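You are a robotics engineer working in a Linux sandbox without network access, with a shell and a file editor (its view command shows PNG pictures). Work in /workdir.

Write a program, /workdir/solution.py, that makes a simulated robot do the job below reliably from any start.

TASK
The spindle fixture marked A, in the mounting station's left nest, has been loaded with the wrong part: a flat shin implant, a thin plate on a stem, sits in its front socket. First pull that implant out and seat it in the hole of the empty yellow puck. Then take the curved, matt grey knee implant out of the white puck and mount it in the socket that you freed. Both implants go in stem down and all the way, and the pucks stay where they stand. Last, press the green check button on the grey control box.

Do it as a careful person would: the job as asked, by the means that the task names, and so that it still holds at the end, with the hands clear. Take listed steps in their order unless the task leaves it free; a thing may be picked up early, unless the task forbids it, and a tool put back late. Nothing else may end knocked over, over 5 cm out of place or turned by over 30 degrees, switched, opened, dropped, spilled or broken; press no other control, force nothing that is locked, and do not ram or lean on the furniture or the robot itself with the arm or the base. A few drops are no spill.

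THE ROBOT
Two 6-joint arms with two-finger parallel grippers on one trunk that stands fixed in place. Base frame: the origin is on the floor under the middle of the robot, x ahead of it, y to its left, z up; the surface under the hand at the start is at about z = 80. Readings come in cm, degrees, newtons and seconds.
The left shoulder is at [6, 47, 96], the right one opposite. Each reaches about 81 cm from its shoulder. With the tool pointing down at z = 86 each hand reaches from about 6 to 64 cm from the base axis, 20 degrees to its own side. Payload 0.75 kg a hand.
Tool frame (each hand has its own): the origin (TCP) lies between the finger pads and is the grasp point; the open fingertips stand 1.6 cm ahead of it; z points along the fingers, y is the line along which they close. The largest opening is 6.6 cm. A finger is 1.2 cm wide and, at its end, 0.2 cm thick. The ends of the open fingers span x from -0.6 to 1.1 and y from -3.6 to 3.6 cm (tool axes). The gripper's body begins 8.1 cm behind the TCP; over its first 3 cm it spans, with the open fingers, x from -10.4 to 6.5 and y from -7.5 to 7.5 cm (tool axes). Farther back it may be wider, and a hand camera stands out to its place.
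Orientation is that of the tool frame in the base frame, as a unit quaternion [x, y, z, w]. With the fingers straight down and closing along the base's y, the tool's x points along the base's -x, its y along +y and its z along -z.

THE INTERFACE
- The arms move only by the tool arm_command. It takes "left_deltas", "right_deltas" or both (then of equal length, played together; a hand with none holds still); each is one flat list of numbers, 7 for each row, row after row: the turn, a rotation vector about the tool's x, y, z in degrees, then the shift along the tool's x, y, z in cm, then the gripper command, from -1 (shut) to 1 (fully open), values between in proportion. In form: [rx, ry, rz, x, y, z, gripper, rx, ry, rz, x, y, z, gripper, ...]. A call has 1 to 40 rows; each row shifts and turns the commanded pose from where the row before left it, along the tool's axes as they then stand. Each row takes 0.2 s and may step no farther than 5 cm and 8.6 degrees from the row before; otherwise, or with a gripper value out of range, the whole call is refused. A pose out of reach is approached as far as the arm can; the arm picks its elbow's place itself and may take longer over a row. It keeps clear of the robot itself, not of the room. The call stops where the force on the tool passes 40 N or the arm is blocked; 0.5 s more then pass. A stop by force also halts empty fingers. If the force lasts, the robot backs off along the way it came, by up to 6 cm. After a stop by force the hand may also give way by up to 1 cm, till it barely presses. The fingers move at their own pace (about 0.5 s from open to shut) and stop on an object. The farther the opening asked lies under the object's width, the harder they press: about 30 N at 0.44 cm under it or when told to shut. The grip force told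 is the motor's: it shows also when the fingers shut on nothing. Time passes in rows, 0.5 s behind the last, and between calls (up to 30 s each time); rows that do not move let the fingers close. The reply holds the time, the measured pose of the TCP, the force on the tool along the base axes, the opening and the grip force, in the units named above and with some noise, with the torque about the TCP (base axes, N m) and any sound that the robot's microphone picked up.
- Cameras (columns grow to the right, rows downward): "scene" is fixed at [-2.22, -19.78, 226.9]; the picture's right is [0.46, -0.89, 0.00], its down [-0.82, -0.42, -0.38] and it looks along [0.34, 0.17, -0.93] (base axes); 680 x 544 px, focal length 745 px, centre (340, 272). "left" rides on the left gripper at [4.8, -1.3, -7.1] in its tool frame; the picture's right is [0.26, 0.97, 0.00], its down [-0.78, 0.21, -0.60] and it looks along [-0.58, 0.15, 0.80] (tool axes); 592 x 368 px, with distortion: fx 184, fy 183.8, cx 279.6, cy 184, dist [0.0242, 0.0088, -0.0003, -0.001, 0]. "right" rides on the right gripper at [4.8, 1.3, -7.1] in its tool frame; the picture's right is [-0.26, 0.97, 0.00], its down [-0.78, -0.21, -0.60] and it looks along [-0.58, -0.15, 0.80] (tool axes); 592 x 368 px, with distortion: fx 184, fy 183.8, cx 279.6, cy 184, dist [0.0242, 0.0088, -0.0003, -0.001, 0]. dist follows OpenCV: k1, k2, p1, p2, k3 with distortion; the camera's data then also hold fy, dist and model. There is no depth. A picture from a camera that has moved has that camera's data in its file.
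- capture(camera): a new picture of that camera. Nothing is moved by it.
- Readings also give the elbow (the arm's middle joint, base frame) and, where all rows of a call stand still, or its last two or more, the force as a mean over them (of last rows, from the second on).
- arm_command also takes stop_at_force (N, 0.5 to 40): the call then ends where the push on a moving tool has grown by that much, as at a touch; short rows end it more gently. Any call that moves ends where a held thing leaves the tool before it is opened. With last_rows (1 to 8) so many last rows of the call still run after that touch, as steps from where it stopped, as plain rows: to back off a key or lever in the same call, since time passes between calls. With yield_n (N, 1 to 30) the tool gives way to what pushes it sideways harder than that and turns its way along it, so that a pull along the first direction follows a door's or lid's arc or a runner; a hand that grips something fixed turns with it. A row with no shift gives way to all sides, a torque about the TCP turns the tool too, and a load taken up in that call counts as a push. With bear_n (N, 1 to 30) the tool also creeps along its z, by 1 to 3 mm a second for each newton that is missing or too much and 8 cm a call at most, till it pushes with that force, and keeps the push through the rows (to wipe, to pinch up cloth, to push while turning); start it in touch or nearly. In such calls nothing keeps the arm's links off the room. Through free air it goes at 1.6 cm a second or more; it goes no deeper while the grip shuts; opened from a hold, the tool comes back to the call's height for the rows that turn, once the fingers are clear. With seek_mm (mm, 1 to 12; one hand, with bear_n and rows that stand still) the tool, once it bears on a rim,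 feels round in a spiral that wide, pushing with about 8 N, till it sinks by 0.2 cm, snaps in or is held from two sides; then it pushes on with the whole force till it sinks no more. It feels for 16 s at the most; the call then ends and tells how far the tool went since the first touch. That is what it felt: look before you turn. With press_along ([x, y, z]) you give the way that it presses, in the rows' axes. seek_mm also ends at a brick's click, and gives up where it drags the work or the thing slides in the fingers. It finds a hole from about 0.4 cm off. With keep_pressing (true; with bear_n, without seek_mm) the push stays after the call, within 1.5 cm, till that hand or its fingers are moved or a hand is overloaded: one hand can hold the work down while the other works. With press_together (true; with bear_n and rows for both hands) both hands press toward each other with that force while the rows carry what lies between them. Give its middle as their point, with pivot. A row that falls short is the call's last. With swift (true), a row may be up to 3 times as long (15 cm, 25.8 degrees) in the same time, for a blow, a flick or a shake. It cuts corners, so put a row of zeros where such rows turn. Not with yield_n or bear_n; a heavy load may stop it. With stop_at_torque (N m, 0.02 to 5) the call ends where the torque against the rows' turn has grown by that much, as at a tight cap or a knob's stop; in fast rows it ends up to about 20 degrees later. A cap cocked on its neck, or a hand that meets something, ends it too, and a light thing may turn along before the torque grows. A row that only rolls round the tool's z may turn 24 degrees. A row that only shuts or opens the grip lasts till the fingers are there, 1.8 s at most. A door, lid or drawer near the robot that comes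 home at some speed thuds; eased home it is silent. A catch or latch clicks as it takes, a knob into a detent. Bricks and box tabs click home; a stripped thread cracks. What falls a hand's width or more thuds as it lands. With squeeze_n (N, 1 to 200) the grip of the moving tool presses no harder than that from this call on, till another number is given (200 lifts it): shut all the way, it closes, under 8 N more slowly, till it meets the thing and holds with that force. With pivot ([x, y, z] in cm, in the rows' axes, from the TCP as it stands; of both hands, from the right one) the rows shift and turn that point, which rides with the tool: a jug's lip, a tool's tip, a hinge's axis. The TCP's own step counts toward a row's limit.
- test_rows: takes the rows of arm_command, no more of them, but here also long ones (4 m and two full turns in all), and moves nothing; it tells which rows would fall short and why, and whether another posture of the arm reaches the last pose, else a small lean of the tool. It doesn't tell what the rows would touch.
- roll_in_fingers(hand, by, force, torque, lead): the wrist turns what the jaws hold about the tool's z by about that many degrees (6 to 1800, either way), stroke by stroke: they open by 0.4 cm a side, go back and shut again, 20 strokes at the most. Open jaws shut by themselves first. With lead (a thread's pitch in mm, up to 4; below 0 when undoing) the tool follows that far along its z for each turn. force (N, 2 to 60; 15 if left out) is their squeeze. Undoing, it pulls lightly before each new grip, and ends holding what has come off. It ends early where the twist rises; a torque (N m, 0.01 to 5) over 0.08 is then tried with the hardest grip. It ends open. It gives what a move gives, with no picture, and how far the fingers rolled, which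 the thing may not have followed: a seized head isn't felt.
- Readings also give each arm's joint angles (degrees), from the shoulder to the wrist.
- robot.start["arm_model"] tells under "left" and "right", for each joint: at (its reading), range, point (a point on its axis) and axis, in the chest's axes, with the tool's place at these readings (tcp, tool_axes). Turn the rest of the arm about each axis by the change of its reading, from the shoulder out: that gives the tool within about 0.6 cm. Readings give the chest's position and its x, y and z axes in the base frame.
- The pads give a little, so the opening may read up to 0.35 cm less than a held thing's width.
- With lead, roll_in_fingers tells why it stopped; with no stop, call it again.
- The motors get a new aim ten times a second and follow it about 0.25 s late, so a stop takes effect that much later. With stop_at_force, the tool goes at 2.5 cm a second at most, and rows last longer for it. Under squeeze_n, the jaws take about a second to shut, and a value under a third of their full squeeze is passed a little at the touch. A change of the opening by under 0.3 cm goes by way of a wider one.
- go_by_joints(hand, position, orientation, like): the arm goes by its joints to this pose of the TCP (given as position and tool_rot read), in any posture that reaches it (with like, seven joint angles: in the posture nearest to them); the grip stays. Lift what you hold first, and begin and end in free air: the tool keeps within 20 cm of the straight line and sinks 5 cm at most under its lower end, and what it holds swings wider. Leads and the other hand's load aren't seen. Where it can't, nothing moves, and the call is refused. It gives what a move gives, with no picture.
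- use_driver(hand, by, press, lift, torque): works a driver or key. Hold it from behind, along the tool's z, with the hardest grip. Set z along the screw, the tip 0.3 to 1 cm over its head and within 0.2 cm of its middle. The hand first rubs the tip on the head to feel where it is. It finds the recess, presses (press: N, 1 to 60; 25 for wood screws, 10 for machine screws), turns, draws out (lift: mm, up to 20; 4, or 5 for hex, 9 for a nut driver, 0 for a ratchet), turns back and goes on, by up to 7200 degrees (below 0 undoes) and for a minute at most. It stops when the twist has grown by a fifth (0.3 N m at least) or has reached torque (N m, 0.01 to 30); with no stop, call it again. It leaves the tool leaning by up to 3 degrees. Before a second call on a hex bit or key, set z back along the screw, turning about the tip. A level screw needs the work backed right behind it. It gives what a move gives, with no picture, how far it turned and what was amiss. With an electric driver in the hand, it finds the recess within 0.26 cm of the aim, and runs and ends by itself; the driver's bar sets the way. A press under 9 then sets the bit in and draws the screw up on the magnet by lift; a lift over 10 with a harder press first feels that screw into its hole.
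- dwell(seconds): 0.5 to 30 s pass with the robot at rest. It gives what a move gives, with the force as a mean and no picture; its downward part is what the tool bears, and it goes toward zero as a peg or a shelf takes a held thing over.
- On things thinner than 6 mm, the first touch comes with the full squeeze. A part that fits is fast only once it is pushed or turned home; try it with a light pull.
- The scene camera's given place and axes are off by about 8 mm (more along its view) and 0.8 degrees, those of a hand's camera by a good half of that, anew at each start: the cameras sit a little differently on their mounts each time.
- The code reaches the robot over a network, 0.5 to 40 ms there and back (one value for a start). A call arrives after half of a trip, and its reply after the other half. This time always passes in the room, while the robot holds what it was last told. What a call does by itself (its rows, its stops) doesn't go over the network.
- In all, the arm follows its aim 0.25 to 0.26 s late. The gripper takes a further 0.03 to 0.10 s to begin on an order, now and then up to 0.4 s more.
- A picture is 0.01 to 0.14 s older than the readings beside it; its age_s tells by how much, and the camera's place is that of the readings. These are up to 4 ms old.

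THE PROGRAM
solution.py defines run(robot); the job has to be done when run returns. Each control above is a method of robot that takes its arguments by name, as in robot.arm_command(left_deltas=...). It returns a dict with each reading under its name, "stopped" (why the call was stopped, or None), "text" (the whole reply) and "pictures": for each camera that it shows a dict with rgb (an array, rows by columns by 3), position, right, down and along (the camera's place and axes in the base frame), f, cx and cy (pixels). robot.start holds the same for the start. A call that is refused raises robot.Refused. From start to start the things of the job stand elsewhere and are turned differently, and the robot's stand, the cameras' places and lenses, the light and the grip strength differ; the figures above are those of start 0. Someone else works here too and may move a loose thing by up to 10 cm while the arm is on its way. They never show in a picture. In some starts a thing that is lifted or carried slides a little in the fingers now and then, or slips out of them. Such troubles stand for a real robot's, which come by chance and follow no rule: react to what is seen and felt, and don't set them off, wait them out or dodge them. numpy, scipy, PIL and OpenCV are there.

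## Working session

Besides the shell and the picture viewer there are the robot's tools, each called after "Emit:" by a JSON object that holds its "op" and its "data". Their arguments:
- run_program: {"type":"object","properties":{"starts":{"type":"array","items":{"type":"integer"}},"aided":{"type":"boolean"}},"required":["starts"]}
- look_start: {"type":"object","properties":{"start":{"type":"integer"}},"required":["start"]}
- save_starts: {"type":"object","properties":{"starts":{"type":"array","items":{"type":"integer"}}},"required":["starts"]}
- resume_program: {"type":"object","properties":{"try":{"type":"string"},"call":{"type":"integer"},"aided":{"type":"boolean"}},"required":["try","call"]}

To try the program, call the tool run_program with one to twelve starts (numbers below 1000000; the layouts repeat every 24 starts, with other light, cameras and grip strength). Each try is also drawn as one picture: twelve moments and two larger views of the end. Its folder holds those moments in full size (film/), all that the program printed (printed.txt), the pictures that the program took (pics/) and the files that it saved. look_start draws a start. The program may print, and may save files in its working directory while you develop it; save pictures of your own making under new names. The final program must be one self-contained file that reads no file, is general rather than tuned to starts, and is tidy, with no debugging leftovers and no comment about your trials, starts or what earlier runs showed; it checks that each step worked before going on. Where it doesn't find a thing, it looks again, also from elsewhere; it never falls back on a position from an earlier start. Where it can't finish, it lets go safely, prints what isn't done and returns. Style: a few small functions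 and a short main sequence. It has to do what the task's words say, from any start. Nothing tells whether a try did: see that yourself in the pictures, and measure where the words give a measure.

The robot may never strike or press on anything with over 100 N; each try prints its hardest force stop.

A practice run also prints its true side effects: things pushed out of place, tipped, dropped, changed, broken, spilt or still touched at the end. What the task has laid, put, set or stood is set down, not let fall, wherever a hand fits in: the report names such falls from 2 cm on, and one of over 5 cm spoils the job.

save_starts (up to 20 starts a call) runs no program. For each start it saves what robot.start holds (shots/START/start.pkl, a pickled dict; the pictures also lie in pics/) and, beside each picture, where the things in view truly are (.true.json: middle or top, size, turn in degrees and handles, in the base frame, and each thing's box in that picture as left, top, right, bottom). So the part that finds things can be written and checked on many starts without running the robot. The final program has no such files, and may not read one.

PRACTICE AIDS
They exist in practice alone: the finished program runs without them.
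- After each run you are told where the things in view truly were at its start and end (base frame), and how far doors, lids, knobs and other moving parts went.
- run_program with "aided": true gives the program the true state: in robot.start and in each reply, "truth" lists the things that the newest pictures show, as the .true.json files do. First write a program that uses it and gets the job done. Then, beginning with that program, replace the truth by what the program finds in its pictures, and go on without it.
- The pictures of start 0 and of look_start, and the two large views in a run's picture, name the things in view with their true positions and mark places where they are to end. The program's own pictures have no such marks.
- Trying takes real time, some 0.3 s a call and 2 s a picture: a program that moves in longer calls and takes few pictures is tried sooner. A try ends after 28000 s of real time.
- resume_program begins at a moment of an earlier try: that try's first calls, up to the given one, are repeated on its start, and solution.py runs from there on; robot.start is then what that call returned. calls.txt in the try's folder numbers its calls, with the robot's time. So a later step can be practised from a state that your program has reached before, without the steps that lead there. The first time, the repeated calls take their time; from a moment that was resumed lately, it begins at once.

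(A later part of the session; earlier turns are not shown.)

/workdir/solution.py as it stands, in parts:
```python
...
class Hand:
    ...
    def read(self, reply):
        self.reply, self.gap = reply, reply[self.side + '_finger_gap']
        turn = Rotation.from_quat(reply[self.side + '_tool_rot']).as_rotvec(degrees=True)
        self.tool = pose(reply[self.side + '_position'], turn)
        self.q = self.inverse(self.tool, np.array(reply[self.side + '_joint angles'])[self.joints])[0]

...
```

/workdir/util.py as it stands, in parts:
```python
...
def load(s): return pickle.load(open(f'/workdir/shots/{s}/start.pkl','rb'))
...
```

Emit:
{"op": "run_program", "data": {"starts": [104,105,106,107,108,109,110,111,112,113,114,115]}}

```text
start 104: the program ran to its end; ended at 161 s after 108 calls; force stops 0; side effects: none; picture: runs/069_start104/film.png
truly, at the start (base frame, cm): flat shin implant middle [69.4, -19.0, 105.6], turned -90.0 degrees; yellow puck socket top [47.0, -32.3, 82.0], turned -113.0 degrees; matt knee implant middle [44.0, -11.0, 85.9], turned -90.0 degrees; check button middle [61.7, 35.0, 86.8], slid to -0.0 (shut 0.0, open 0.5); carrier puck middle [47.0, -32.3, 82.3], turned -113.0 degrees; emergency stop button middle [62.7, 52.8, 88.7], slid to 0.0 (shut 0.0, open 0.9); nest selector switch middle [62.0, 46.5, 87.1], turned to -40.0 degrees (shut -40.0, open 40.0); turn button middle [61.7, 40.5, 86.8], slid to -0.0 (shut 0.0, open 0.5)
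truly, at the end (base frame, cm): flat shin implant middle [47.2, -32.8, 84.6], turned -103.0 degrees; matt knee implant middle [69.4, -19.0, 106.9], turned -79.0 degrees; fixture A socket 1 top [69.5, -19.0, 103.0], turned -90.0 degrees; check button middle [61.7, 35.0, 86.8], slid to -0.0 (shut 0.0, open 0.5); emergency stop button middle [62.7, 52.8, 88.7], slid to 0.0 (shut 0.0, open 0.9); nest selector switch middle [62.0, 46.5, 87.1], turned to -40.0 degrees (shut -40.0, open 40.0); turn button middle [61.7, 40.5, 86.8], slid to -0.0 (shut 0.0, open 0.5)
truly, parts that move: check button slides from 0 (shut) to 5 (open) mm: -0 at the start, -0 to 5 on the way, -0 at the end; emergency stop button slides from 0 (shut) to 9 (open) mm: 0 at the start, 0 to 0 on the way, 0 at the end; nest selector switch turns from -40 (shut) to 40 (open) degrees: -40 at the start, -40 to -40 on the way, -40 at the end; turn button slides from 0 (shut) to 5 (open) mm: -0 at the start, -0 to -0 on the way, -0 at the end; left turning nest turns from 0 (shut) to 360 (open) degrees: -0 at the start, -0.1 to -0 on the way, -0.1 at the end; right turning nest turns from 0 (shut) to 360 (open) degrees: 0 at the start, 0 to 0 on the way, 0 at the end; middle table drawer slides from 0 (shut) to 380 (open) mm: 0 at the start, 0 to 0 on the way, 0 at the end; hold-down plate slides from 0 (shut) to 80 (open) mm: -0 at the start, -0 to -0 on the way, -0 at the end

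start 105: the program ran to its end; ended at 164 s after 110 calls; force stops 0; side effects: none; picture: runs/069_start105/film.png
truly, at the start (base frame, cm): flat shin implant middle [69.4, -19.0, 105.6], turned -90.0 degrees; yellow puck socket top [36.2, -25.9, 82.0], turned 141.0 degrees; matt knee implant middle [44.0, -11.0, 85.9], turned -90.0 degrees; fixture A socket 1 top [69.5, -19.0, 103.0], turned -90.0 degrees; check button middle [61.7, 35.0, 86.8], slid to -0.0 (shut 0.0, open 0.5); carrier puck middle [36.2, -25.9, 82.3], turned 141.0 degrees; emergency stop button middle [62.7, 52.8, 88.7], slid to 0.0 (shut 0.0, open 0.9); nest selector switch middle [62.0, 46.5, 87.1], turned to -40.0 degrees (shut -40.0, open 40.0); turn button middle [61.7, 40.5, 86.8], slid to -0.0 (shut 0.0, open 0.5)
truly, at the end (base frame, cm): flat shin implant middle [36.2, -25.7, 84.6], turned -121.0 degrees; yellow puck socket top [36.3, -25.9, 82.0], turned 141.0 degrees; matt knee implant middle [69.4, -19.0, 106.9], turned -79.0 degrees; check button middle [61.7, 35.0, 86.8], slid to -0.0 (shut 0.0, open 0.5); emergency stop button middle [62.7, 52.8, 88.7], slid to 0.0 (shut 0.0, open 0.9); nest selector switch middle [62.0, 46.5, 87.1], turned to -40.0 degrees (shut -40.0, open 40.0); carrier puck middle [36.3, -25.9, 82.3], turned 141.0 degrees; turn button middle [61.7, 40.5, 86.8], slid to -0.0 (shut 0.0, open 0.5); catch tray middle [60.5, -52.0, 80.7], turned -90.0 degrees
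truly, parts that move: check button slides from 0 (shut) to 5 (open) mm: -0 at the start, -0 to 5 on the way, -0 at the end; emergency stop button slides from 0 (shut) to 9 (open) mm: 0 at the start, 0 to 0 on the way, 0 at the end; nest selector switch turns from -40 (shut) to 40 (open) degrees: -40 at the start, -40 to -40 on the way, -40 at the end; turn button slides from 0 (shut) to 5 (open) mm: -0 at the start, -0 to -0 on the way, -0 at the end; left turning nest turns from 0 (shut) to 360 (open) degrees: -0 at the start, -0 to -0 on the way, -0 at the end; right turning nest turns from 0 (shut) to 360 (open) degrees: 0 at the start, 0 to 0 on the way, 0 at the end; hold-down plate slides from 0 (shut) to 80 (open) mm: -0 at the start, -0 to -0 on the way, -0 at the end; middle table drawer slides from 0 (shut) to 380 (open) mm: 0 at the start, 0 to 0 on the way, 0 at the end

start 106: the program ran to its end; ended at 170 s after 112 calls; force stops 0; side effects: none; picture: runs/069_start106/film.png
truly, at the start (base frame, cm): flat shin implant middle [69.4, -19.0, 105.6], turned -90.0 degrees; yellow puck socket top [45.6, -37.8, 82.0], turned -171.0 degrees; matt knee implant middle [44.0, -11.0, 85.9], turned -90.0 degrees; check button middle [61.7, 35.0, 86.8], slid to -0.0 (shut 0.0, open 0.5); carrier puck middle [45.6, -37.8, 82.3], turned -171.0 degrees; emergency stop button middle [62.7, 52.8, 88.7], slid to 0.0 (shut 0.0, open 0.9); nest selector switch middle [62.0, 46.5, 87.1], turned to -40.0 degrees (shut -40.0, open 40.0); turn button middle [61.7, 40.5, 86.8], slid to -0.0 (shut 0.0, open 0.5)
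truly, at the end (base frame, cm): flat shin implant middle [45.9, -37.9, 84.6], turned -121.0 degrees; yellow puck socket top [46.0, -38.1, 82.0], turned -171.0 degrees; matt knee implant middle [69.4, -19.1, 106.9], turned -77.0 degrees; check button middle [61.7, 35.0, 86.8], slid to -0.0 (shut 0.0, open 0.5); carrier puck middle [46.0, -38.1, 82.3], turned -171.0 degrees; emergency stop button middle [62.7, 52.8, 88.7], slid to 0.0 (shut 0.0, open 0.9); nest selector switch middle [62.0, 46.5, 87.1], turned to -40.0 degrees (shut -40.0, open 40.0); turn button middle [61.7, 40.5, 86.8], slid to -0.0 (shut 0.0, open 0.5)
truly, parts that move: check button slides from 0 (shut) to 5 (open) mm: -0 at the start, -0 to 5 on the way, -0 at the end; emergency stop button slides from 0 (shut) to 9 (open) mm: 0 at the start, 0 to 0 on the way, 0 at the end; nest selector switch turns from -40 (shut) to 40 (open) degrees: -40 at the start, -40 to -40 on the way, -40 at the end; turn button slides from 0 (shut) to 5 (open) mm: -0 at the start, -0 to -0 on the way, -0 at the end; left turning nest turns from 0 (shut) to 360 (open) degrees: -0 at the start, -0 to -0 on the way, -0 at the end; right turning nest turns from 0 (shut) to 360 (open) degrees: 0 at the start, 0 to 0 on the way, 0 at the end; hold-down plate slides from 0 (shut) to 80 (open) mm: -0 at the start, -0 to -0 on the way, -0 at the end; middle table drawer slides from 0 (shut) to 380 (open) mm: 0 at the start, 0 to 0 on the way, 0 at the end

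start 107: the program ran to its end; ended at 162 s after 106 calls; force stops 0; side effects: none; picture: runs/069_start107/film.png
truly, at the start (base frame, cm): flat shin implant middle [69.4, -14.0, 105.6], turned -90.0 degrees; yellow puck socket top [41.5, -29.9, 82.0], turned 54.0 degrees; matt knee implant middle [44.0, -6.0, 85.9], turned -90.0 degrees; fixture A socket 1 top [69.5, -14.0, 103.0], turned -90.0 degrees; check button middle [61.7, 40.0, 86.8], slid to -0.0 (shut 0.0, open 0.5); carrier puck middle [41.5, -29.9, 82.3], turned 54.0 degrees; turn button middle [61.7, 45.5, 86.8], slid to -0.0 (shut 0.0, open 0.5); nest selector switch middle [62.0, 51.5, 87.1], turned to -40.0 degrees (shut -40.0, open 40.0); emergency stop button middle [62.7, 57.8, 88.7], slid to 0.0 (shut 0.0, open 0.9)
truly, at the end (base frame, cm): flat shin implant middle [41.6, -30.0, 84.6], turned -120.0 degrees; matt knee implant middle [69.4, -14.0, 106.9], turned -79.0 degrees; check button middle [61.7, 40.0, 86.8], slid to -0.0 (shut 0.0, open 0.5); turn button middle [61.7, 45.5, 86.8], slid to -0.0 (shut 0.0, open 0.5); nest selector switch middle [62.0, 51.5, 87.1], turned to -40.0 degrees (shut -40.0, open 40.0); emergency stop button middle [62.7, 57.8, 88.7], slid to 0.0 (shut 0.0, open 0.9); carrier puck middle [41.7, -30.2, 82.3], turned 54.0 degrees
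truly, parts that move: check button slides from 0 (shut) to 5 (open) mm: -0 at the start, -0 to 5 on the way, -0 at the end; turn button slides from 0 (shut) to 5 (open) mm: -0 at the start, -0 to -0 on the way, -0 at the end; nest selector switch turns from -40 (shut) to 40 (open) degrees: -40 at the start, -40 to -40 on the way, -40 at the end; emergency stop button slides from 0 (shut) to 9 (open) mm: 0 at the start, 0 to 0 on the way, 0 at the end; left turning nest turns from 0 (shut) to 360 (open) degrees: -0 at the start, -0.1 to -0 on the way, -0.1 at the end; right turning nest turns from 0 (shut) to 360 (open) degrees: 0 at the start, 0 to 0 on the way, 0 at the end; hold-down plate slides from 0 (shut) to 80 (open) mm: -0 at the start, -0 to -0 on the way, -0 at the end; middle table drawer slides from 0 (shut) to 380 (open) mm: 0 at the start, 0 to 0 on the way, 0 at the end

start 108: the program ran to its end; ended at 162 s after 108 calls; force stops 0; side effects: none; picture: runs/069_start108/film.png
truly, at the start (base frame, cm): flat shin implant middle [69.4, -24.0, 105.6], turned -90.0 degrees; yellow puck socket top [42.0, -43.6, 82.0], turned 172.0 degrees; matt knee implant middle [44.0, -16.0, 85.9], turned -90.0 degrees; fixture A socket 1 top [69.5, -24.0, 103.0], turned -90.0 degrees; check button middle [61.7, 30.0, 86.8], slid to -0.0 (shut 0.0, open 0.5); carrier puck middle [42.0, -43.6, 82.3], turned 172.0 degrees; emergency stop button middle [62.7, 47.8, 88.7], slid to 0.0 (shut 0.0, open 0.9); nest selector switch middle [62.0, 41.5, 87.1], turned to -40.0 degrees (shut -40.0, open 40.0); turn button middle [61.7, 35.5, 86.8], slid to -0.0 (shut 0.0, open 0.5)
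truly, at the end (base frame, cm): flat shin implant middle [42.0, -43.6, 84.6], turned -119.0 degrees; yellow puck socket top [42.2, -43.7, 82.0], turned 172.0 degrees; matt knee implant middle [69.4, -24.0, 106.9], turned -77.0 degrees; check button middle [61.7, 30.0, 86.8], slid to -0.0 (shut 0.0, open 0.5); carrier puck middle [42.2, -43.7, 82.3], turned 172.0 degrees; emergency stop button middle [62.7, 47.8, 88.7], slid to 0.0 (shut 0.0, open 0.9); nest selector switch middle [62.0, 41.5, 87.1], turned to -40.0 degrees (shut -40.0, open 40.0); turn button middle [61.7, 35.5, 86.8], slid to -0.0 (shut 0.0, open 0.5)
truly, parts that move: check button slides from 0 (shut) to 5 (open) mm: -0 at the start, -0 to 5 on the way, -0 at the end; emergency stop button slides from 0 (shut) to 9 (open) mm: 0 at the start, 0 to 0 on the way, 0 at the end; nest selector switch turns from -40 (shut) to 40 (open) degrees: -40 at the start, -40 to -40 on the way, -40 at the end; turn button slides from 0 (shut) to 5 (open) mm: -0 at the start, -0 to -0 on the way, -0 at the end; left turning nest turns from 0 (shut) to 360 (open) degrees: -0 at the start, -0 to -0 on the way, -0 at the end; right turning nest turns from 0 (shut) to 360 (open) degrees: 0 at the start, 0 to 0 on the way, 0 at the end; middle table drawer slides from 0 (shut) to 380 (open) mm: 0 at the start, 0 to 0 on the way, 0 at the end; hold-down plate slides from 0 (shut) to 80 (open) mm: -0 at the start, -0 to -0 on the way, -0 at the end

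start 109: the program ran to its end; ended at 158 s after 106 calls; force stops 0; side effects: none; picture: runs/069_start109/film.png
truly, at the start (base frame, cm): flat shin implant middle [69.4, -19.0, 105.6], turned -90.0 degrees; yellow puck socket top [48.8, -37.8, 82.0], turned 19.0 degrees; matt knee implant middle [44.0, -11.0, 85.9], turned -90.0 degrees; fixture A socket 1 top [69.5, -19.0, 103.0], turned -90.0 degrees; check button middle [61.7, 35.0, 86.8], slid to -0.0 (shut 0.0, open 0.5); carrier puck middle [48.8, -37.8, 82.3], turned 19.0 degrees; emergency stop button middle [62.7, 52.8, 88.7], slid to 0.0 (shut 0.0, open 0.9); nest selector switch middle [62.0, 46.5, 87.1], turned to -40.0 degrees (shut -40.0, open 40.0); turn button middle [61.7, 40.5, 86.8], slid to -0.0 (shut 0.0, open 0.5)
truly, at the end (base frame, cm): flat shin implant middle [49.1, -37.7, 84.6], turned -119.0 degrees; yellow puck socket top [49.2, -37.8, 82.0], turned 19.0 degrees; matt knee implant middle [69.4, -19.0, 106.9], turned -77.0 degrees; check button middle [61.7, 35.0, 86.8], slid to -0.0 (shut 0.0, open 0.5); carrier puck middle [49.2, -37.8, 82.3], turned 19.0 degrees; emergency stop button middle [62.7, 52.8, 88.7], slid to 0.0 (shut 0.0, open 0.9); nest selector switch middle [62.0, 46.5, 87.1], turned to -40.0 degrees (shut -40.0, open 40.0); turn button middle [61.7, 40.5, 86.8], slid to -0.0 (shut 0.0, open 0.5)
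truly, parts that move: check button slides from 0 (shut) to 5 (open) mm: -0 at the start, -0 to 5 on the way, -0 at the end; emergency stop button slides from 0 (shut) to 9 (open) mm: 0 at the start, 0 to 0 on the way, 0 at the end; nest selector switch turns from -40 (shut) to 40 (open) degrees: -40 at the start, -40 to -40 on the way, -40 at the end; turn button slides from 0 (shut) to 5 (open) mm: -0 at the start, -0 to -0 on the way, -0 at the end; left turning nest turns from 0 (shut) to 360 (open) degrees: -0 at the start, -0 to -0 on the way, -0 at the end; right turning nest turns from 0 (shut) to 360 (open) degrees: 0 at the start, 0 to 0 on the way, 0 at the end; hold-down plate slides from 0 (shut) to 80 (open) mm: -0 at the start, -0 to -0 on the way, -0 at the end; middle table drawer slides from 0 (shut) to 380 (open) mm: 0 at the start, 0 to 0 on the way, 0 at the end

start 110: the program ran to its end; ended at 158 s after 106 calls; force stops 0; side effects: none; picture: runs/069_start110/film.png
truly, at the start (base frame, cm): flat shin implant middle [74.4, -24.0, 105.6], turned -90.0 degrees; yellow puck socket top [41.9, -40.0, 82.0], turned -118.0 degrees; matt knee implant middle [49.0, -16.0, 85.9], turned -90.0 degrees; check button middle [66.7, 30.0, 86.8], slid to -0.0 (shut 0.0, open 0.5); carrier puck middle [41.9, -40.0, 82.3], turned -118.0 degrees
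truly, at the end (base frame, cm): flat shin implant middle [41.7, -40.2, 84.6], turned -117.0 degrees; matt knee implant middle [74.4, -24.0, 106.9], turned -79.0 degrees; check button middle [66.7, 30.0, 86.8], slid to -0.0 (shut 0.0, open 0.5); carrier puck middle [41.9, -40.3, 82.3], turned -118.0 degrees
truly, parts that move: check button slides from 0 (shut) to 5 (open) mm: -0 at the start, -0 to 5 on the way, -0 at the end; left turning nest turns from 0 (shut) to 360 (open) degrees: -0 at the start, -0 to -0 on the way, -0 at the end; right turning nest turns from 0 (shut) to 360 (open) degrees: 0 at the start, 0 to 0 on the way, 0 at the end; middle table drawer slides from 0 (shut) to 380 (open) mm: 0 at the start, 0 to 0 on the way, 0 at the end; hold-down plate slides from 0 (shut) to 80 (open) mm: -0 at the start, -0 to -0 on the way, -0 at the end; main switch turns from 0 (shut) to 90 (open) degrees: 90 at the start, 90 to 90 on the way, 90 at the end; left table drawer slides from 0 (shut) to 380 (open) mm: 0 at the start, 0 to 0 on the way, 0 at the end; turn button slides from 0 (shut) to 5 (open) mm: -0 at the start, -0 to -0 on the way, -0 at the end

start 111: the program ran to its end; ended at 160 s after 106 calls; force stops 0; side effects: none; picture: runs/069_start111/film.png
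truly, at the start (base frame, cm): flat shin implant middle [69.4, -19.0, 105.6], turned -90.0 degrees; yellow puck socket top [35.7, -24.1, 82.0], turned 25.0 degrees; matt knee implant middle [44.0, -11.0, 85.9], turned -90.0 degrees; check button middle [61.7, 35.0, 86.8], slid to -0.0 (shut 0.0, open 0.5); carrier puck middle [35.7, -24.1, 82.3], turned 25.0 degrees; emergency stop button middle [62.7, 52.8, 88.7], slid to 0.0 (shut 0.0, open 0.9); nest selector switch middle [62.0, 46.5, 87.1], turned to -40.0 degrees (shut -40.0, open 40.0); turn button middle [61.7, 40.5, 86.8], slid to -0.0 (shut 0.0, open 0.5)
truly, at the end (base frame, cm): flat shin implant middle [35.9, -24.1, 84.6], turned -121.0 degrees; matt knee implant middle [69.4, -19.0, 106.9], turned -79.0 degrees; check button middle [61.7, 35.0, 86.8], slid to -0.0 (shut 0.0, open 0.5); emergency stop button middle [62.7, 52.8, 88.7], slid to 0.0 (shut 0.0, open 0.9); nest selector switch middle [62.0, 46.5, 87.1], turned to -40.0 degrees (shut -40.0, open 40.0); turn button middle [61.7, 40.5, 86.8], slid to -0.0 (shut 0.0, open 0.5)
truly, parts that move: check button slides from 0 (shut) to 5 (open) mm: -0 at the start, -0 to 5 on the way, -0 at the end; emergency stop button slides from 0 (shut) to 9 (open) mm: 0 at the start, 0 to 0 on the way, 0 at the end; nest selector switch turns from -40 (shut) to 40 (open) degrees: -40 at the start, -40 to -40 on the way, -40 at the end; turn button slides from 0 (shut) to 5 (open) mm: -0 at the start, -0 to -0 on the way, -0 at the end; left turning nest turns from 0 (shut) to 360 (open) degrees: -0 at the start, -0 to -0 on the way, -0 at the end; right turning nest turns from 0 (shut) to 360 (open) degrees: 0 at the start, 0 to 0 on the way,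 0 at the end; middle table drawer slides from 0 (shut) to 380 (open) mm: 0 at the start, 0 to 0 on the way, 0 at the end; hold-down plate slides from 0 (shut) to 80 (open) mm: -0 at the start, -0 to -0 on the way, -0 at the end

start 112: the program ran to its end; ended at 162 s after 108 calls; force stops 0; side effects: none; picture: runs/069_start112/film.png
truly, at the start (base frame, cm): flat shin implant middle [69.4, -19.0, 105.6], turned -90.0 degrees; yellow puck socket top [43.1, -23.4, 82.0], turned -32.0 degrees; matt knee implant middle [44.0, -11.0, 85.9], turned -90.0 degrees; check button middle [61.7, 35.0, 86.8], slid to -0.0 (shut 0.0, open 0.5); emergency stop button middle [62.7, 52.8, 88.7], slid to 0.0 (shut 0.0, open 0.9); nest selector switch middle [62.0, 46.5, 87.1], turned to -40.0 degrees (shut -40.0, open 40.0); turn button middle [61.7, 40.5, 86.8], slid to -0.0 (shut 0.0, open 0.5); carrier puck middle [43.1, -23.4, 82.3], turned -32.0 degrees
truly, at the end (base frame, cm): flat shin implant middle [43.4, -23.2, 84.6], turned -111.0 degrees; yellow puck socket top [43.6, -23.3, 82.0], turned -32.0 degrees; matt knee implant middle [69.4, -19.0, 106.9], turned -78.0 degrees; check button middle [61.7, 35.0, 86.8], slid to -0.0 (shut 0.0, open 0.5); emergency stop button middle [62.7, 52.8, 88.7], slid to 0.0 (shut 0.0, open 0.9); nest selector switch middle [62.0, 46.5, 87.1], turned to -40.0 degrees (shut -40.0, open 40.0); turn button middle [61.7, 40.5, 86.8], slid to -0.0 (shut 0.0, open 0.5)
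truly, parts that move: check button slides from 0 (shut) to 5 (open) mm: -0 at the start, -0 to 5 on the way, -0 at the end; emergency stop button slides from 0 (shut) to 9 (open) mm: 0 at the start, 0 to 0 on the way, 0 at the end; nest selector switch turns from -40 (shut) to 40 (open) degrees: -40 at the start, -40 to -40 on the way, -40 at the end; turn button slides from 0 (shut) to 5 (open) mm: -0 at the start, -0 to -0 on the way, -0 at the end; left turning nest turns from 0 (shut) to 360 (open) degrees: -0 at the start, -0.1 to -0 on the way, -0.1 at the end; right turning nest turns from 0 (shut) to 360 (open) degrees: 0 at the start, 0 to 0 on the way, 0 at the end; middle table drawer slides from 0 (shut) to 380 (open) mm: 0 at the start, 0 to 0 on the way, 0 at the end; hold-down plate slides from 0 (shut) to 80 (open) mm: -0 at the start, -0 to -0 on the way, -0 at the end

start 113: the program ran to its end; ended at 170 s after 116 calls; force stops 0; side effects: none; picture: runs/069_start113/film.png
truly, at the start (base frame, cm): flat shin implant middle [69.4, -19.0, 105.6], turned -90.0 degrees; yellow puck socket top [44.3, -35.7, 82.0], turned -154.0 degrees; matt knee implant middle [44.0, -11.0, 85.9], turned -90.0 degrees; fixture A socket 1 top [69.5, -19.0, 103.0], turned -90.0 degrees; check button middle [61.7, 35.0, 86.8], slid to -0.0 (shut 0.0, open 0.5); carrier puck middle [44.3, -35.7, 82.3], turned -154.0 degrees; emergency stop button middle [62.7, 52.8, 88.7], slid to 0.0 (shut 0.0, open 0.9); nest selector switch middle [62.0, 46.5, 87.1], turned to -40.0 degrees (shut -40.0, open 40.0); turn button middle [61.7, 40.5, 86.8], slid to -0.0 (shut 0.0, open 0.5)
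truly, at the end (base frame, cm): flat shin implant middle [44.5, -35.7, 84.6], turned -116.0 degrees; matt knee implant middle [69.4, -19.0, 106.9], turned -82.0 degrees; check button middle [61.7, 35.0, 86.8], slid to -0.0 (shut 0.0, open 0.5); carrier puck middle [44.6, -35.8, 82.3], turned -154.0 degrees; emergency stop button middle [62.7, 52.8, 88.7], slid to 0.0 (shut 0.0, open 0.9); nest selector switch middle [62.0, 46.5, 87.1], turned to -40.0 degrees (shut -40.0, open 40.0); turn button middle [61.7, 40.5, 86.8], slid to -0.0 (shut 0.0, open 0.5)
truly, parts that move: check button slides from 0 (shut) to 5 (open) mm: -0 at the start, -0 to 5 on the way, -0 at the end; emergency stop button slides from 0 (shut) to 9 (open) mm: 0 at the start, 0 to 0 on the way, 0 at the end; nest selector switch turns from -40 (shut) to 40 (open) degrees: -40 at the start, -40 to -40 on the way, -40 at the end; turn button slides from 0 (shut) to 5 (open) mm: -0 at the start, -0 to -0 on the way, -0 at the end; left turning nest turns from 0 (shut) to 360 (open) degrees: -0 at the start, -0 to -0 on the way, -0 at the end; right turning nest turns from 0 (shut) to 360 (open) degrees: 0 at the start, 0 to 0 on the way, 0 at the end; hold-down plate slides from 0 (shut) to 80 (open) mm: -0 at the start, -0 to -0 on the way, -0 at the end; middle table drawer slides from 0 (shut) to 380 (open) mm: 0 at the start, 0 to 0 on the way, 0 at the end

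start 114: the program ran to its end; ended at 162 s after 109 calls; force stops 0; side effects: none; picture: runs/069_start114/film.png
truly, at the start (base frame, cm): flat shin implant middle [69.4, -14.0, 105.6], turned -90.0 degrees; yellow puck socket top [37.0, -26.7, 82.0], turned 56.0 degrees; matt knee implant middle [44.0, -6.0, 85.9], turned -90.0 degrees; fixture A socket 1 top [69.5, -14.0, 103.0], turned -90.0 degrees; check button middle [61.7, 40.0, 86.8], slid to -0.0 (shut 0.0, open 0.5); carrier puck middle [37.0, -26.7, 82.3], turned 56.0 degrees; turn button middle [61.7, 45.5, 86.8], slid to -0.0 (shut 0.0, open 0.5); nest selector switch middle [62.0, 51.5, 87.1], turned to -40.0 degrees (shut -40.0, open 40.0); emergency stop button middle [62.7, 57.8, 88.7], slid to 0.0 (shut 0.0, open 0.9)
truly, at the end (base frame, cm): flat shin implant middle [37.0, -26.7, 84.6], turned -122.0 degrees; matt knee implant middle [69.4, -14.0, 106.9], turned -77.0 degrees; check button middle [61.7, 40.0, 86.8], slid to -0.0 (shut 0.0, open 0.5); turn button middle [61.7, 45.5, 86.8], slid to -0.0 (shut 0.0, open 0.5); nest selector switch middle [62.0, 51.5, 87.1], turned to -40.0 degrees (shut -40.0, open 40.0); carrier puck middle [37.1, -26.8, 82.3], turned 56.0 degrees; emergency stop button middle [62.7, 57.8, 88.7], slid to 0.0 (shut 0.0, open 0.9)
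truly, parts that move: check button slides from 0 (shut) to 5 (open) mm: -0 at the start, -0 to 5 on the way, -0 at the end; turn button slides from 0 (shut) to 5 (open) mm: -0 at the start, -0 to -0 on the way, -0 at the end; nest selector switch turns from -40 (shut) to 40 (open) degrees: -40 at the start, -40 to -40 on the way, -40 at the end; emergency stop button slides from 0 (shut) to 9 (open) mm: 0 at the start, 0 to 0 on the way, 0 at the end; left turning nest turns from 0 (shut) to 360 (open) degrees: -0 at the start, -0 to -0 on the way, -0 at the end; right turning nest turns from 0 (shut) to 360 (open) degrees: 0 at the start, 0 to 0 on the way, 0 at the end; hold-down plate slides from 0 (shut) to 80 (open) mm: -0 at the start, -0 to -0 on the way, -0 at the end; middle table drawer slides from 0 (shut) to 380 (open) mm: 0 at the start, 0 to 0 on the way, 0 at the end

start 115: the program ran to its end; ended at 160 s after 108 calls; force stops 0; side effects: none; picture: runs/069_start115/film.png
truly, at the start (base frame, cm): flat shin implant middle [69.4, -19.0, 105.6], turned -90.0 degrees; yellow puck socket top [48.1, -34.8, 82.0], turned 145.0 degrees; matt knee implant middle [44.0, -11.0, 85.9], turned -90.0 degrees; check button middle [61.7, 35.0, 86.8], slid to -0.0 (shut 0.0, open 0.5); carrier puck middle [48.1, -34.8, 82.3], turned 145.0 degrees; emergency stop button middle [62.7, 52.8, 88.7], slid to 0.0 (shut 0.0, open 0.9); nest selector switch middle [62.0, 46.5, 87.1], turned to -40.0 degrees (shut -40.0, open 40.0); turn button middle [61.7, 40.5, 86.8], slid to -0.0 (shut 0.0, open 0.5)
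truly, at the end (base frame, cm): flat shin implant middle [48.4, -34.7, 84.6], turned -123.0 degrees; yellow puck socket top [48.6, -34.9, 82.0], turned 145.0 degrees; matt knee implant middle [69.4, -19.0, 106.9], turned -78.0 degrees; fixture A socket 1 top [69.5, -19.0, 103.0], turned -90.0 degrees; check button middle [61.7, 35.0, 86.8], slid to -0.0 (shut 0.0, open 0.5); carrier puck middle [48.6, -34.9, 82.3], turned 145.0 degrees; emergency stop button middle [62.7, 52.8, 88.7], slid to 0.0 (shut 0.0, open 0.9); nest selector switch middle [62.0, 46.5, 87.1], turned to -40.0 degrees (shut -40.0, open 40.0); turn button middle [61.7, 40.5, 86.8], slid to -0.0 (shut 0.0, open 0.5)
truly, parts that move: check button slides from 0 (shut) to 5 (open) mm: -0 at the start, -0 to 5 on the way, -0 at the end; emergency stop button slides from 0 (shut) to 9 (open) mm: 0 at the start, 0 to 0 on the way, 0 at the end; nest selector switch turns from -40 (shut) to 40 (open) degrees: -40 at the start, -40 to -40 on the way, -40 at the end; turn button slides from 0 (shut) to 5 (open) mm: -0 at the start, -0 to -0 on the way, -0 at the end; left turning nest turns from 0 (shut) to 360 (open) degrees: -0 at the start, -0 to -0 on the way, -0 at the end; right turning nest turns from 0 (shut) to 360 (open) degrees: 0 at the start, 0 to 0 on the way, 0 at the end; middle table drawer slides from 0 (shut) to 380 (open) mm: 0 at the start, 0 to 0 on the way, 0 at the end; hold-down plate slides from 0 (shut) to 80 (open) mm: -0 at the start, -0 to -0 on the way, -0 at the end
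```

```bash
cd /workdir; for d in runs/06[89]_start*; do echo $d $(cat $d/printed.txt); done
```

```text
runs/068_start100
runs/068_start101
runs/068_start102
runs/068_start103
runs/068_start92
runs/068_start93
runs/068_start94
runs/068_start95
runs/068_start96
runs/068_start97
runs/068_start98
runs/068_start99
runs/069_start104
runs/069_start105
runs/069_start106
runs/069_start107
runs/069_start108
runs/069_start109
runs/069_start110
runs/069_start111
runs/069_start112
runs/069_start113
runs/069_start114
runs/069_start115
```

View /workdir/runs/068_start100/film.png

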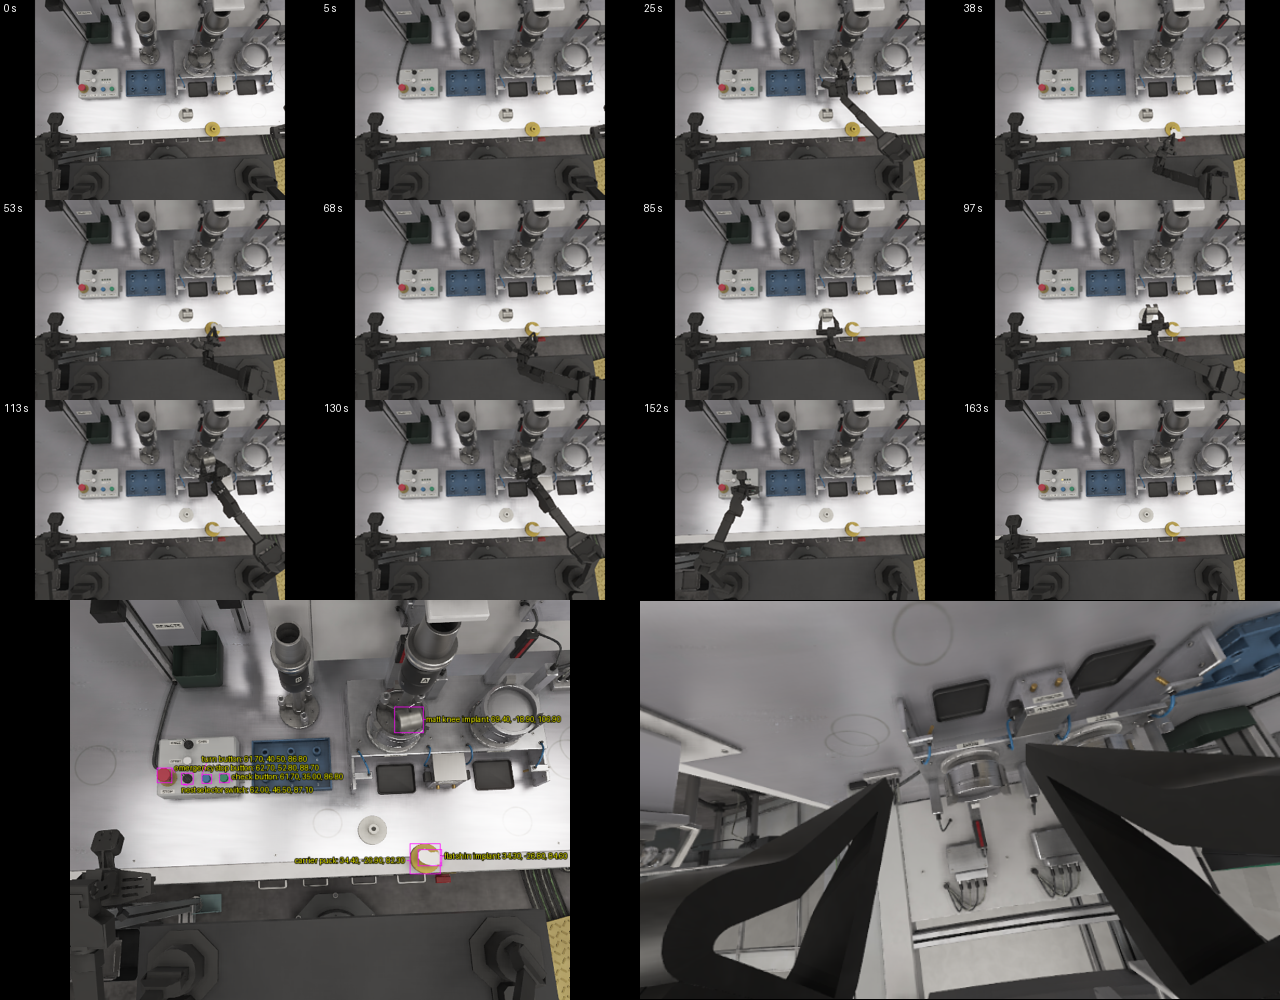

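```bash
cd /workdir; cmp solution.py sol_final_v4.py && echo same; grep -nE "open\(|pickle|truth|#D|say\(|note\(|state\(|print\(|imwrite|imread" solution.py; grep -n "#" solution.py | cut -c1-150; python - <<'E'
import ast,re
s=open('solution.py').read(); t=ast.parse(s)
names=[n.name for n in ast.walk(t) if isinstance(n,(ast.FunctionDef,ast.ClassDef))]
print('unused',[n for n in names if len(re.findall(r'\b'+n+r'\b',s))<2])
E
python - <<'E'
import glob,json,numpy as np
for r in ('068_start96','068_start97','069_start106','069_start113'):
    fs=sorted(glob.glob(f'runs/{r}/pics/*_right.json'))
    print(r,len(fs),' '.join('%d,%d,%d'%tuple(np.round(json.load(open(f))['position'])) for f in fs))
E
```

```text
same
1012:            print(f'Stopped: {trouble}. Not done:', '; '.join(name for name, *_ in steps[done:]))
19:# Poses and solids
111:# Finding things in pictures
288:# The shapes of the things
340:# Origins: a holder's in its hole's mouth, an implant's at its stem's tip, the panel's on the check button.
341:# z is up and x leads away from the robot.
360:# The arms
410:        # How far a joint's aim must lead it before friction lets it turn: backwards, forwards (degrees).
570:# The job
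unused ['run']
068_start96 41 25,-46,123 25,-46,123 25,-46,123 52,-24,109 53,-20,107 55,-20,107 58,-20,107 60,-20,107 60,-20,108 60,-20,111 60,-20,112 32,-31,97 33,-31,93 34,-31,93 34,-32,91 34,-32,92 34,-32,91 35,-33,90 34,-32,88 34,-32,87 30,-29,92 31,-10,99 28,-9,87 27,-8,87 30,-8,86 32,-8,85 34,-8,85 34,-8,85 34,-8,88 34,-8,89 43,-22,116 51,-27,114 53,-26,113 54,-24,112 57,-19,110 60,-18,109 60,-18,109 60,-18,107 60,-18,106 60,-18,106 52,-20,106
068_start97 45 25,-46,123 25,-46,123 25,-46,123 51,-27,109 55,-23,107 57,-22,107 59,-22,107 59,-22,107 59,-22,107 59,-22,107 61,-22,107 61,-22,107 61,-22,108 62,-22,110 61,-23,112 28,-28,98 29,-27,94 32,-27,93 32,-28,92 33,-27,92 33,-27,91 33,-27,90 32,-27,88 32,-27,87 28,-25,93 30,-11,99 29,-11,86 30,-10,87 32,-10,86 34,-10,85 36,-10,85 36,-10,86 36,-10,88 36,-10,90 45,-24,116 53,-29,113 55,-27,113 55,-26,112 59,-20,109 62,-20,108 62,-20,107 62,-19,106 62,-20,106 62,-20,105 53,-21,106
069_start106 43 25,-46,123 25,-46,123 25,-46,123 52,-25,109 54,-22,107 56,-22,107 59,-22,107 61,-22,107 61,-22,108 61,-22,110 61,-22,112 35,-35,97 35,-35,93 37,-35,93 37,-36,91 37,-36,92 37,-36,91 38,-37,90 37,-36,88 37,-36,87 34,-33,93 31,-10,98 29,-10,86 31,-10,86 34,-10,85 34,-10,85 35,-10,85 36,-10,85 36,-10,85 36,-10,88 36,-10,89 44,-24,117 52,-29,114 54,-27,113 55,-26,112 58,-20,110 61,-20,109 61,-19,107 61,-20,107 61,-19,107 62,-20,106 62,-20,105 53,-22,106
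069_start113 45 25,-46,123 25,-46,123 25,-46,123 52,-25,108 53,-22,107 56,-22,107 56,-22,106 56,-22,107 56,-22,107 58,-22,107 58,-22,107 58,-22,107 60,-22,107 60,-22,107 60,-22,110 60,-22,112 33,-33,96 33,-32,93 35,-33,92 35,-34,91 35,-35,91 35,-35,90 36,-35,89 35,-35,87 35,-35,86 31,-31,92 30,-10,99 28,-10,86 31,-10,86 33,-10,85 35,-10,84 35,-10,85 35,-10,87 35,-10,89 43,-24,116 52,-29,114 54,-27,113 54,-25,112 58,-20,109 61,-19,108 61,-19,107 61,-19,106 61,-19,105 61,-19,105 52,-20,106
```

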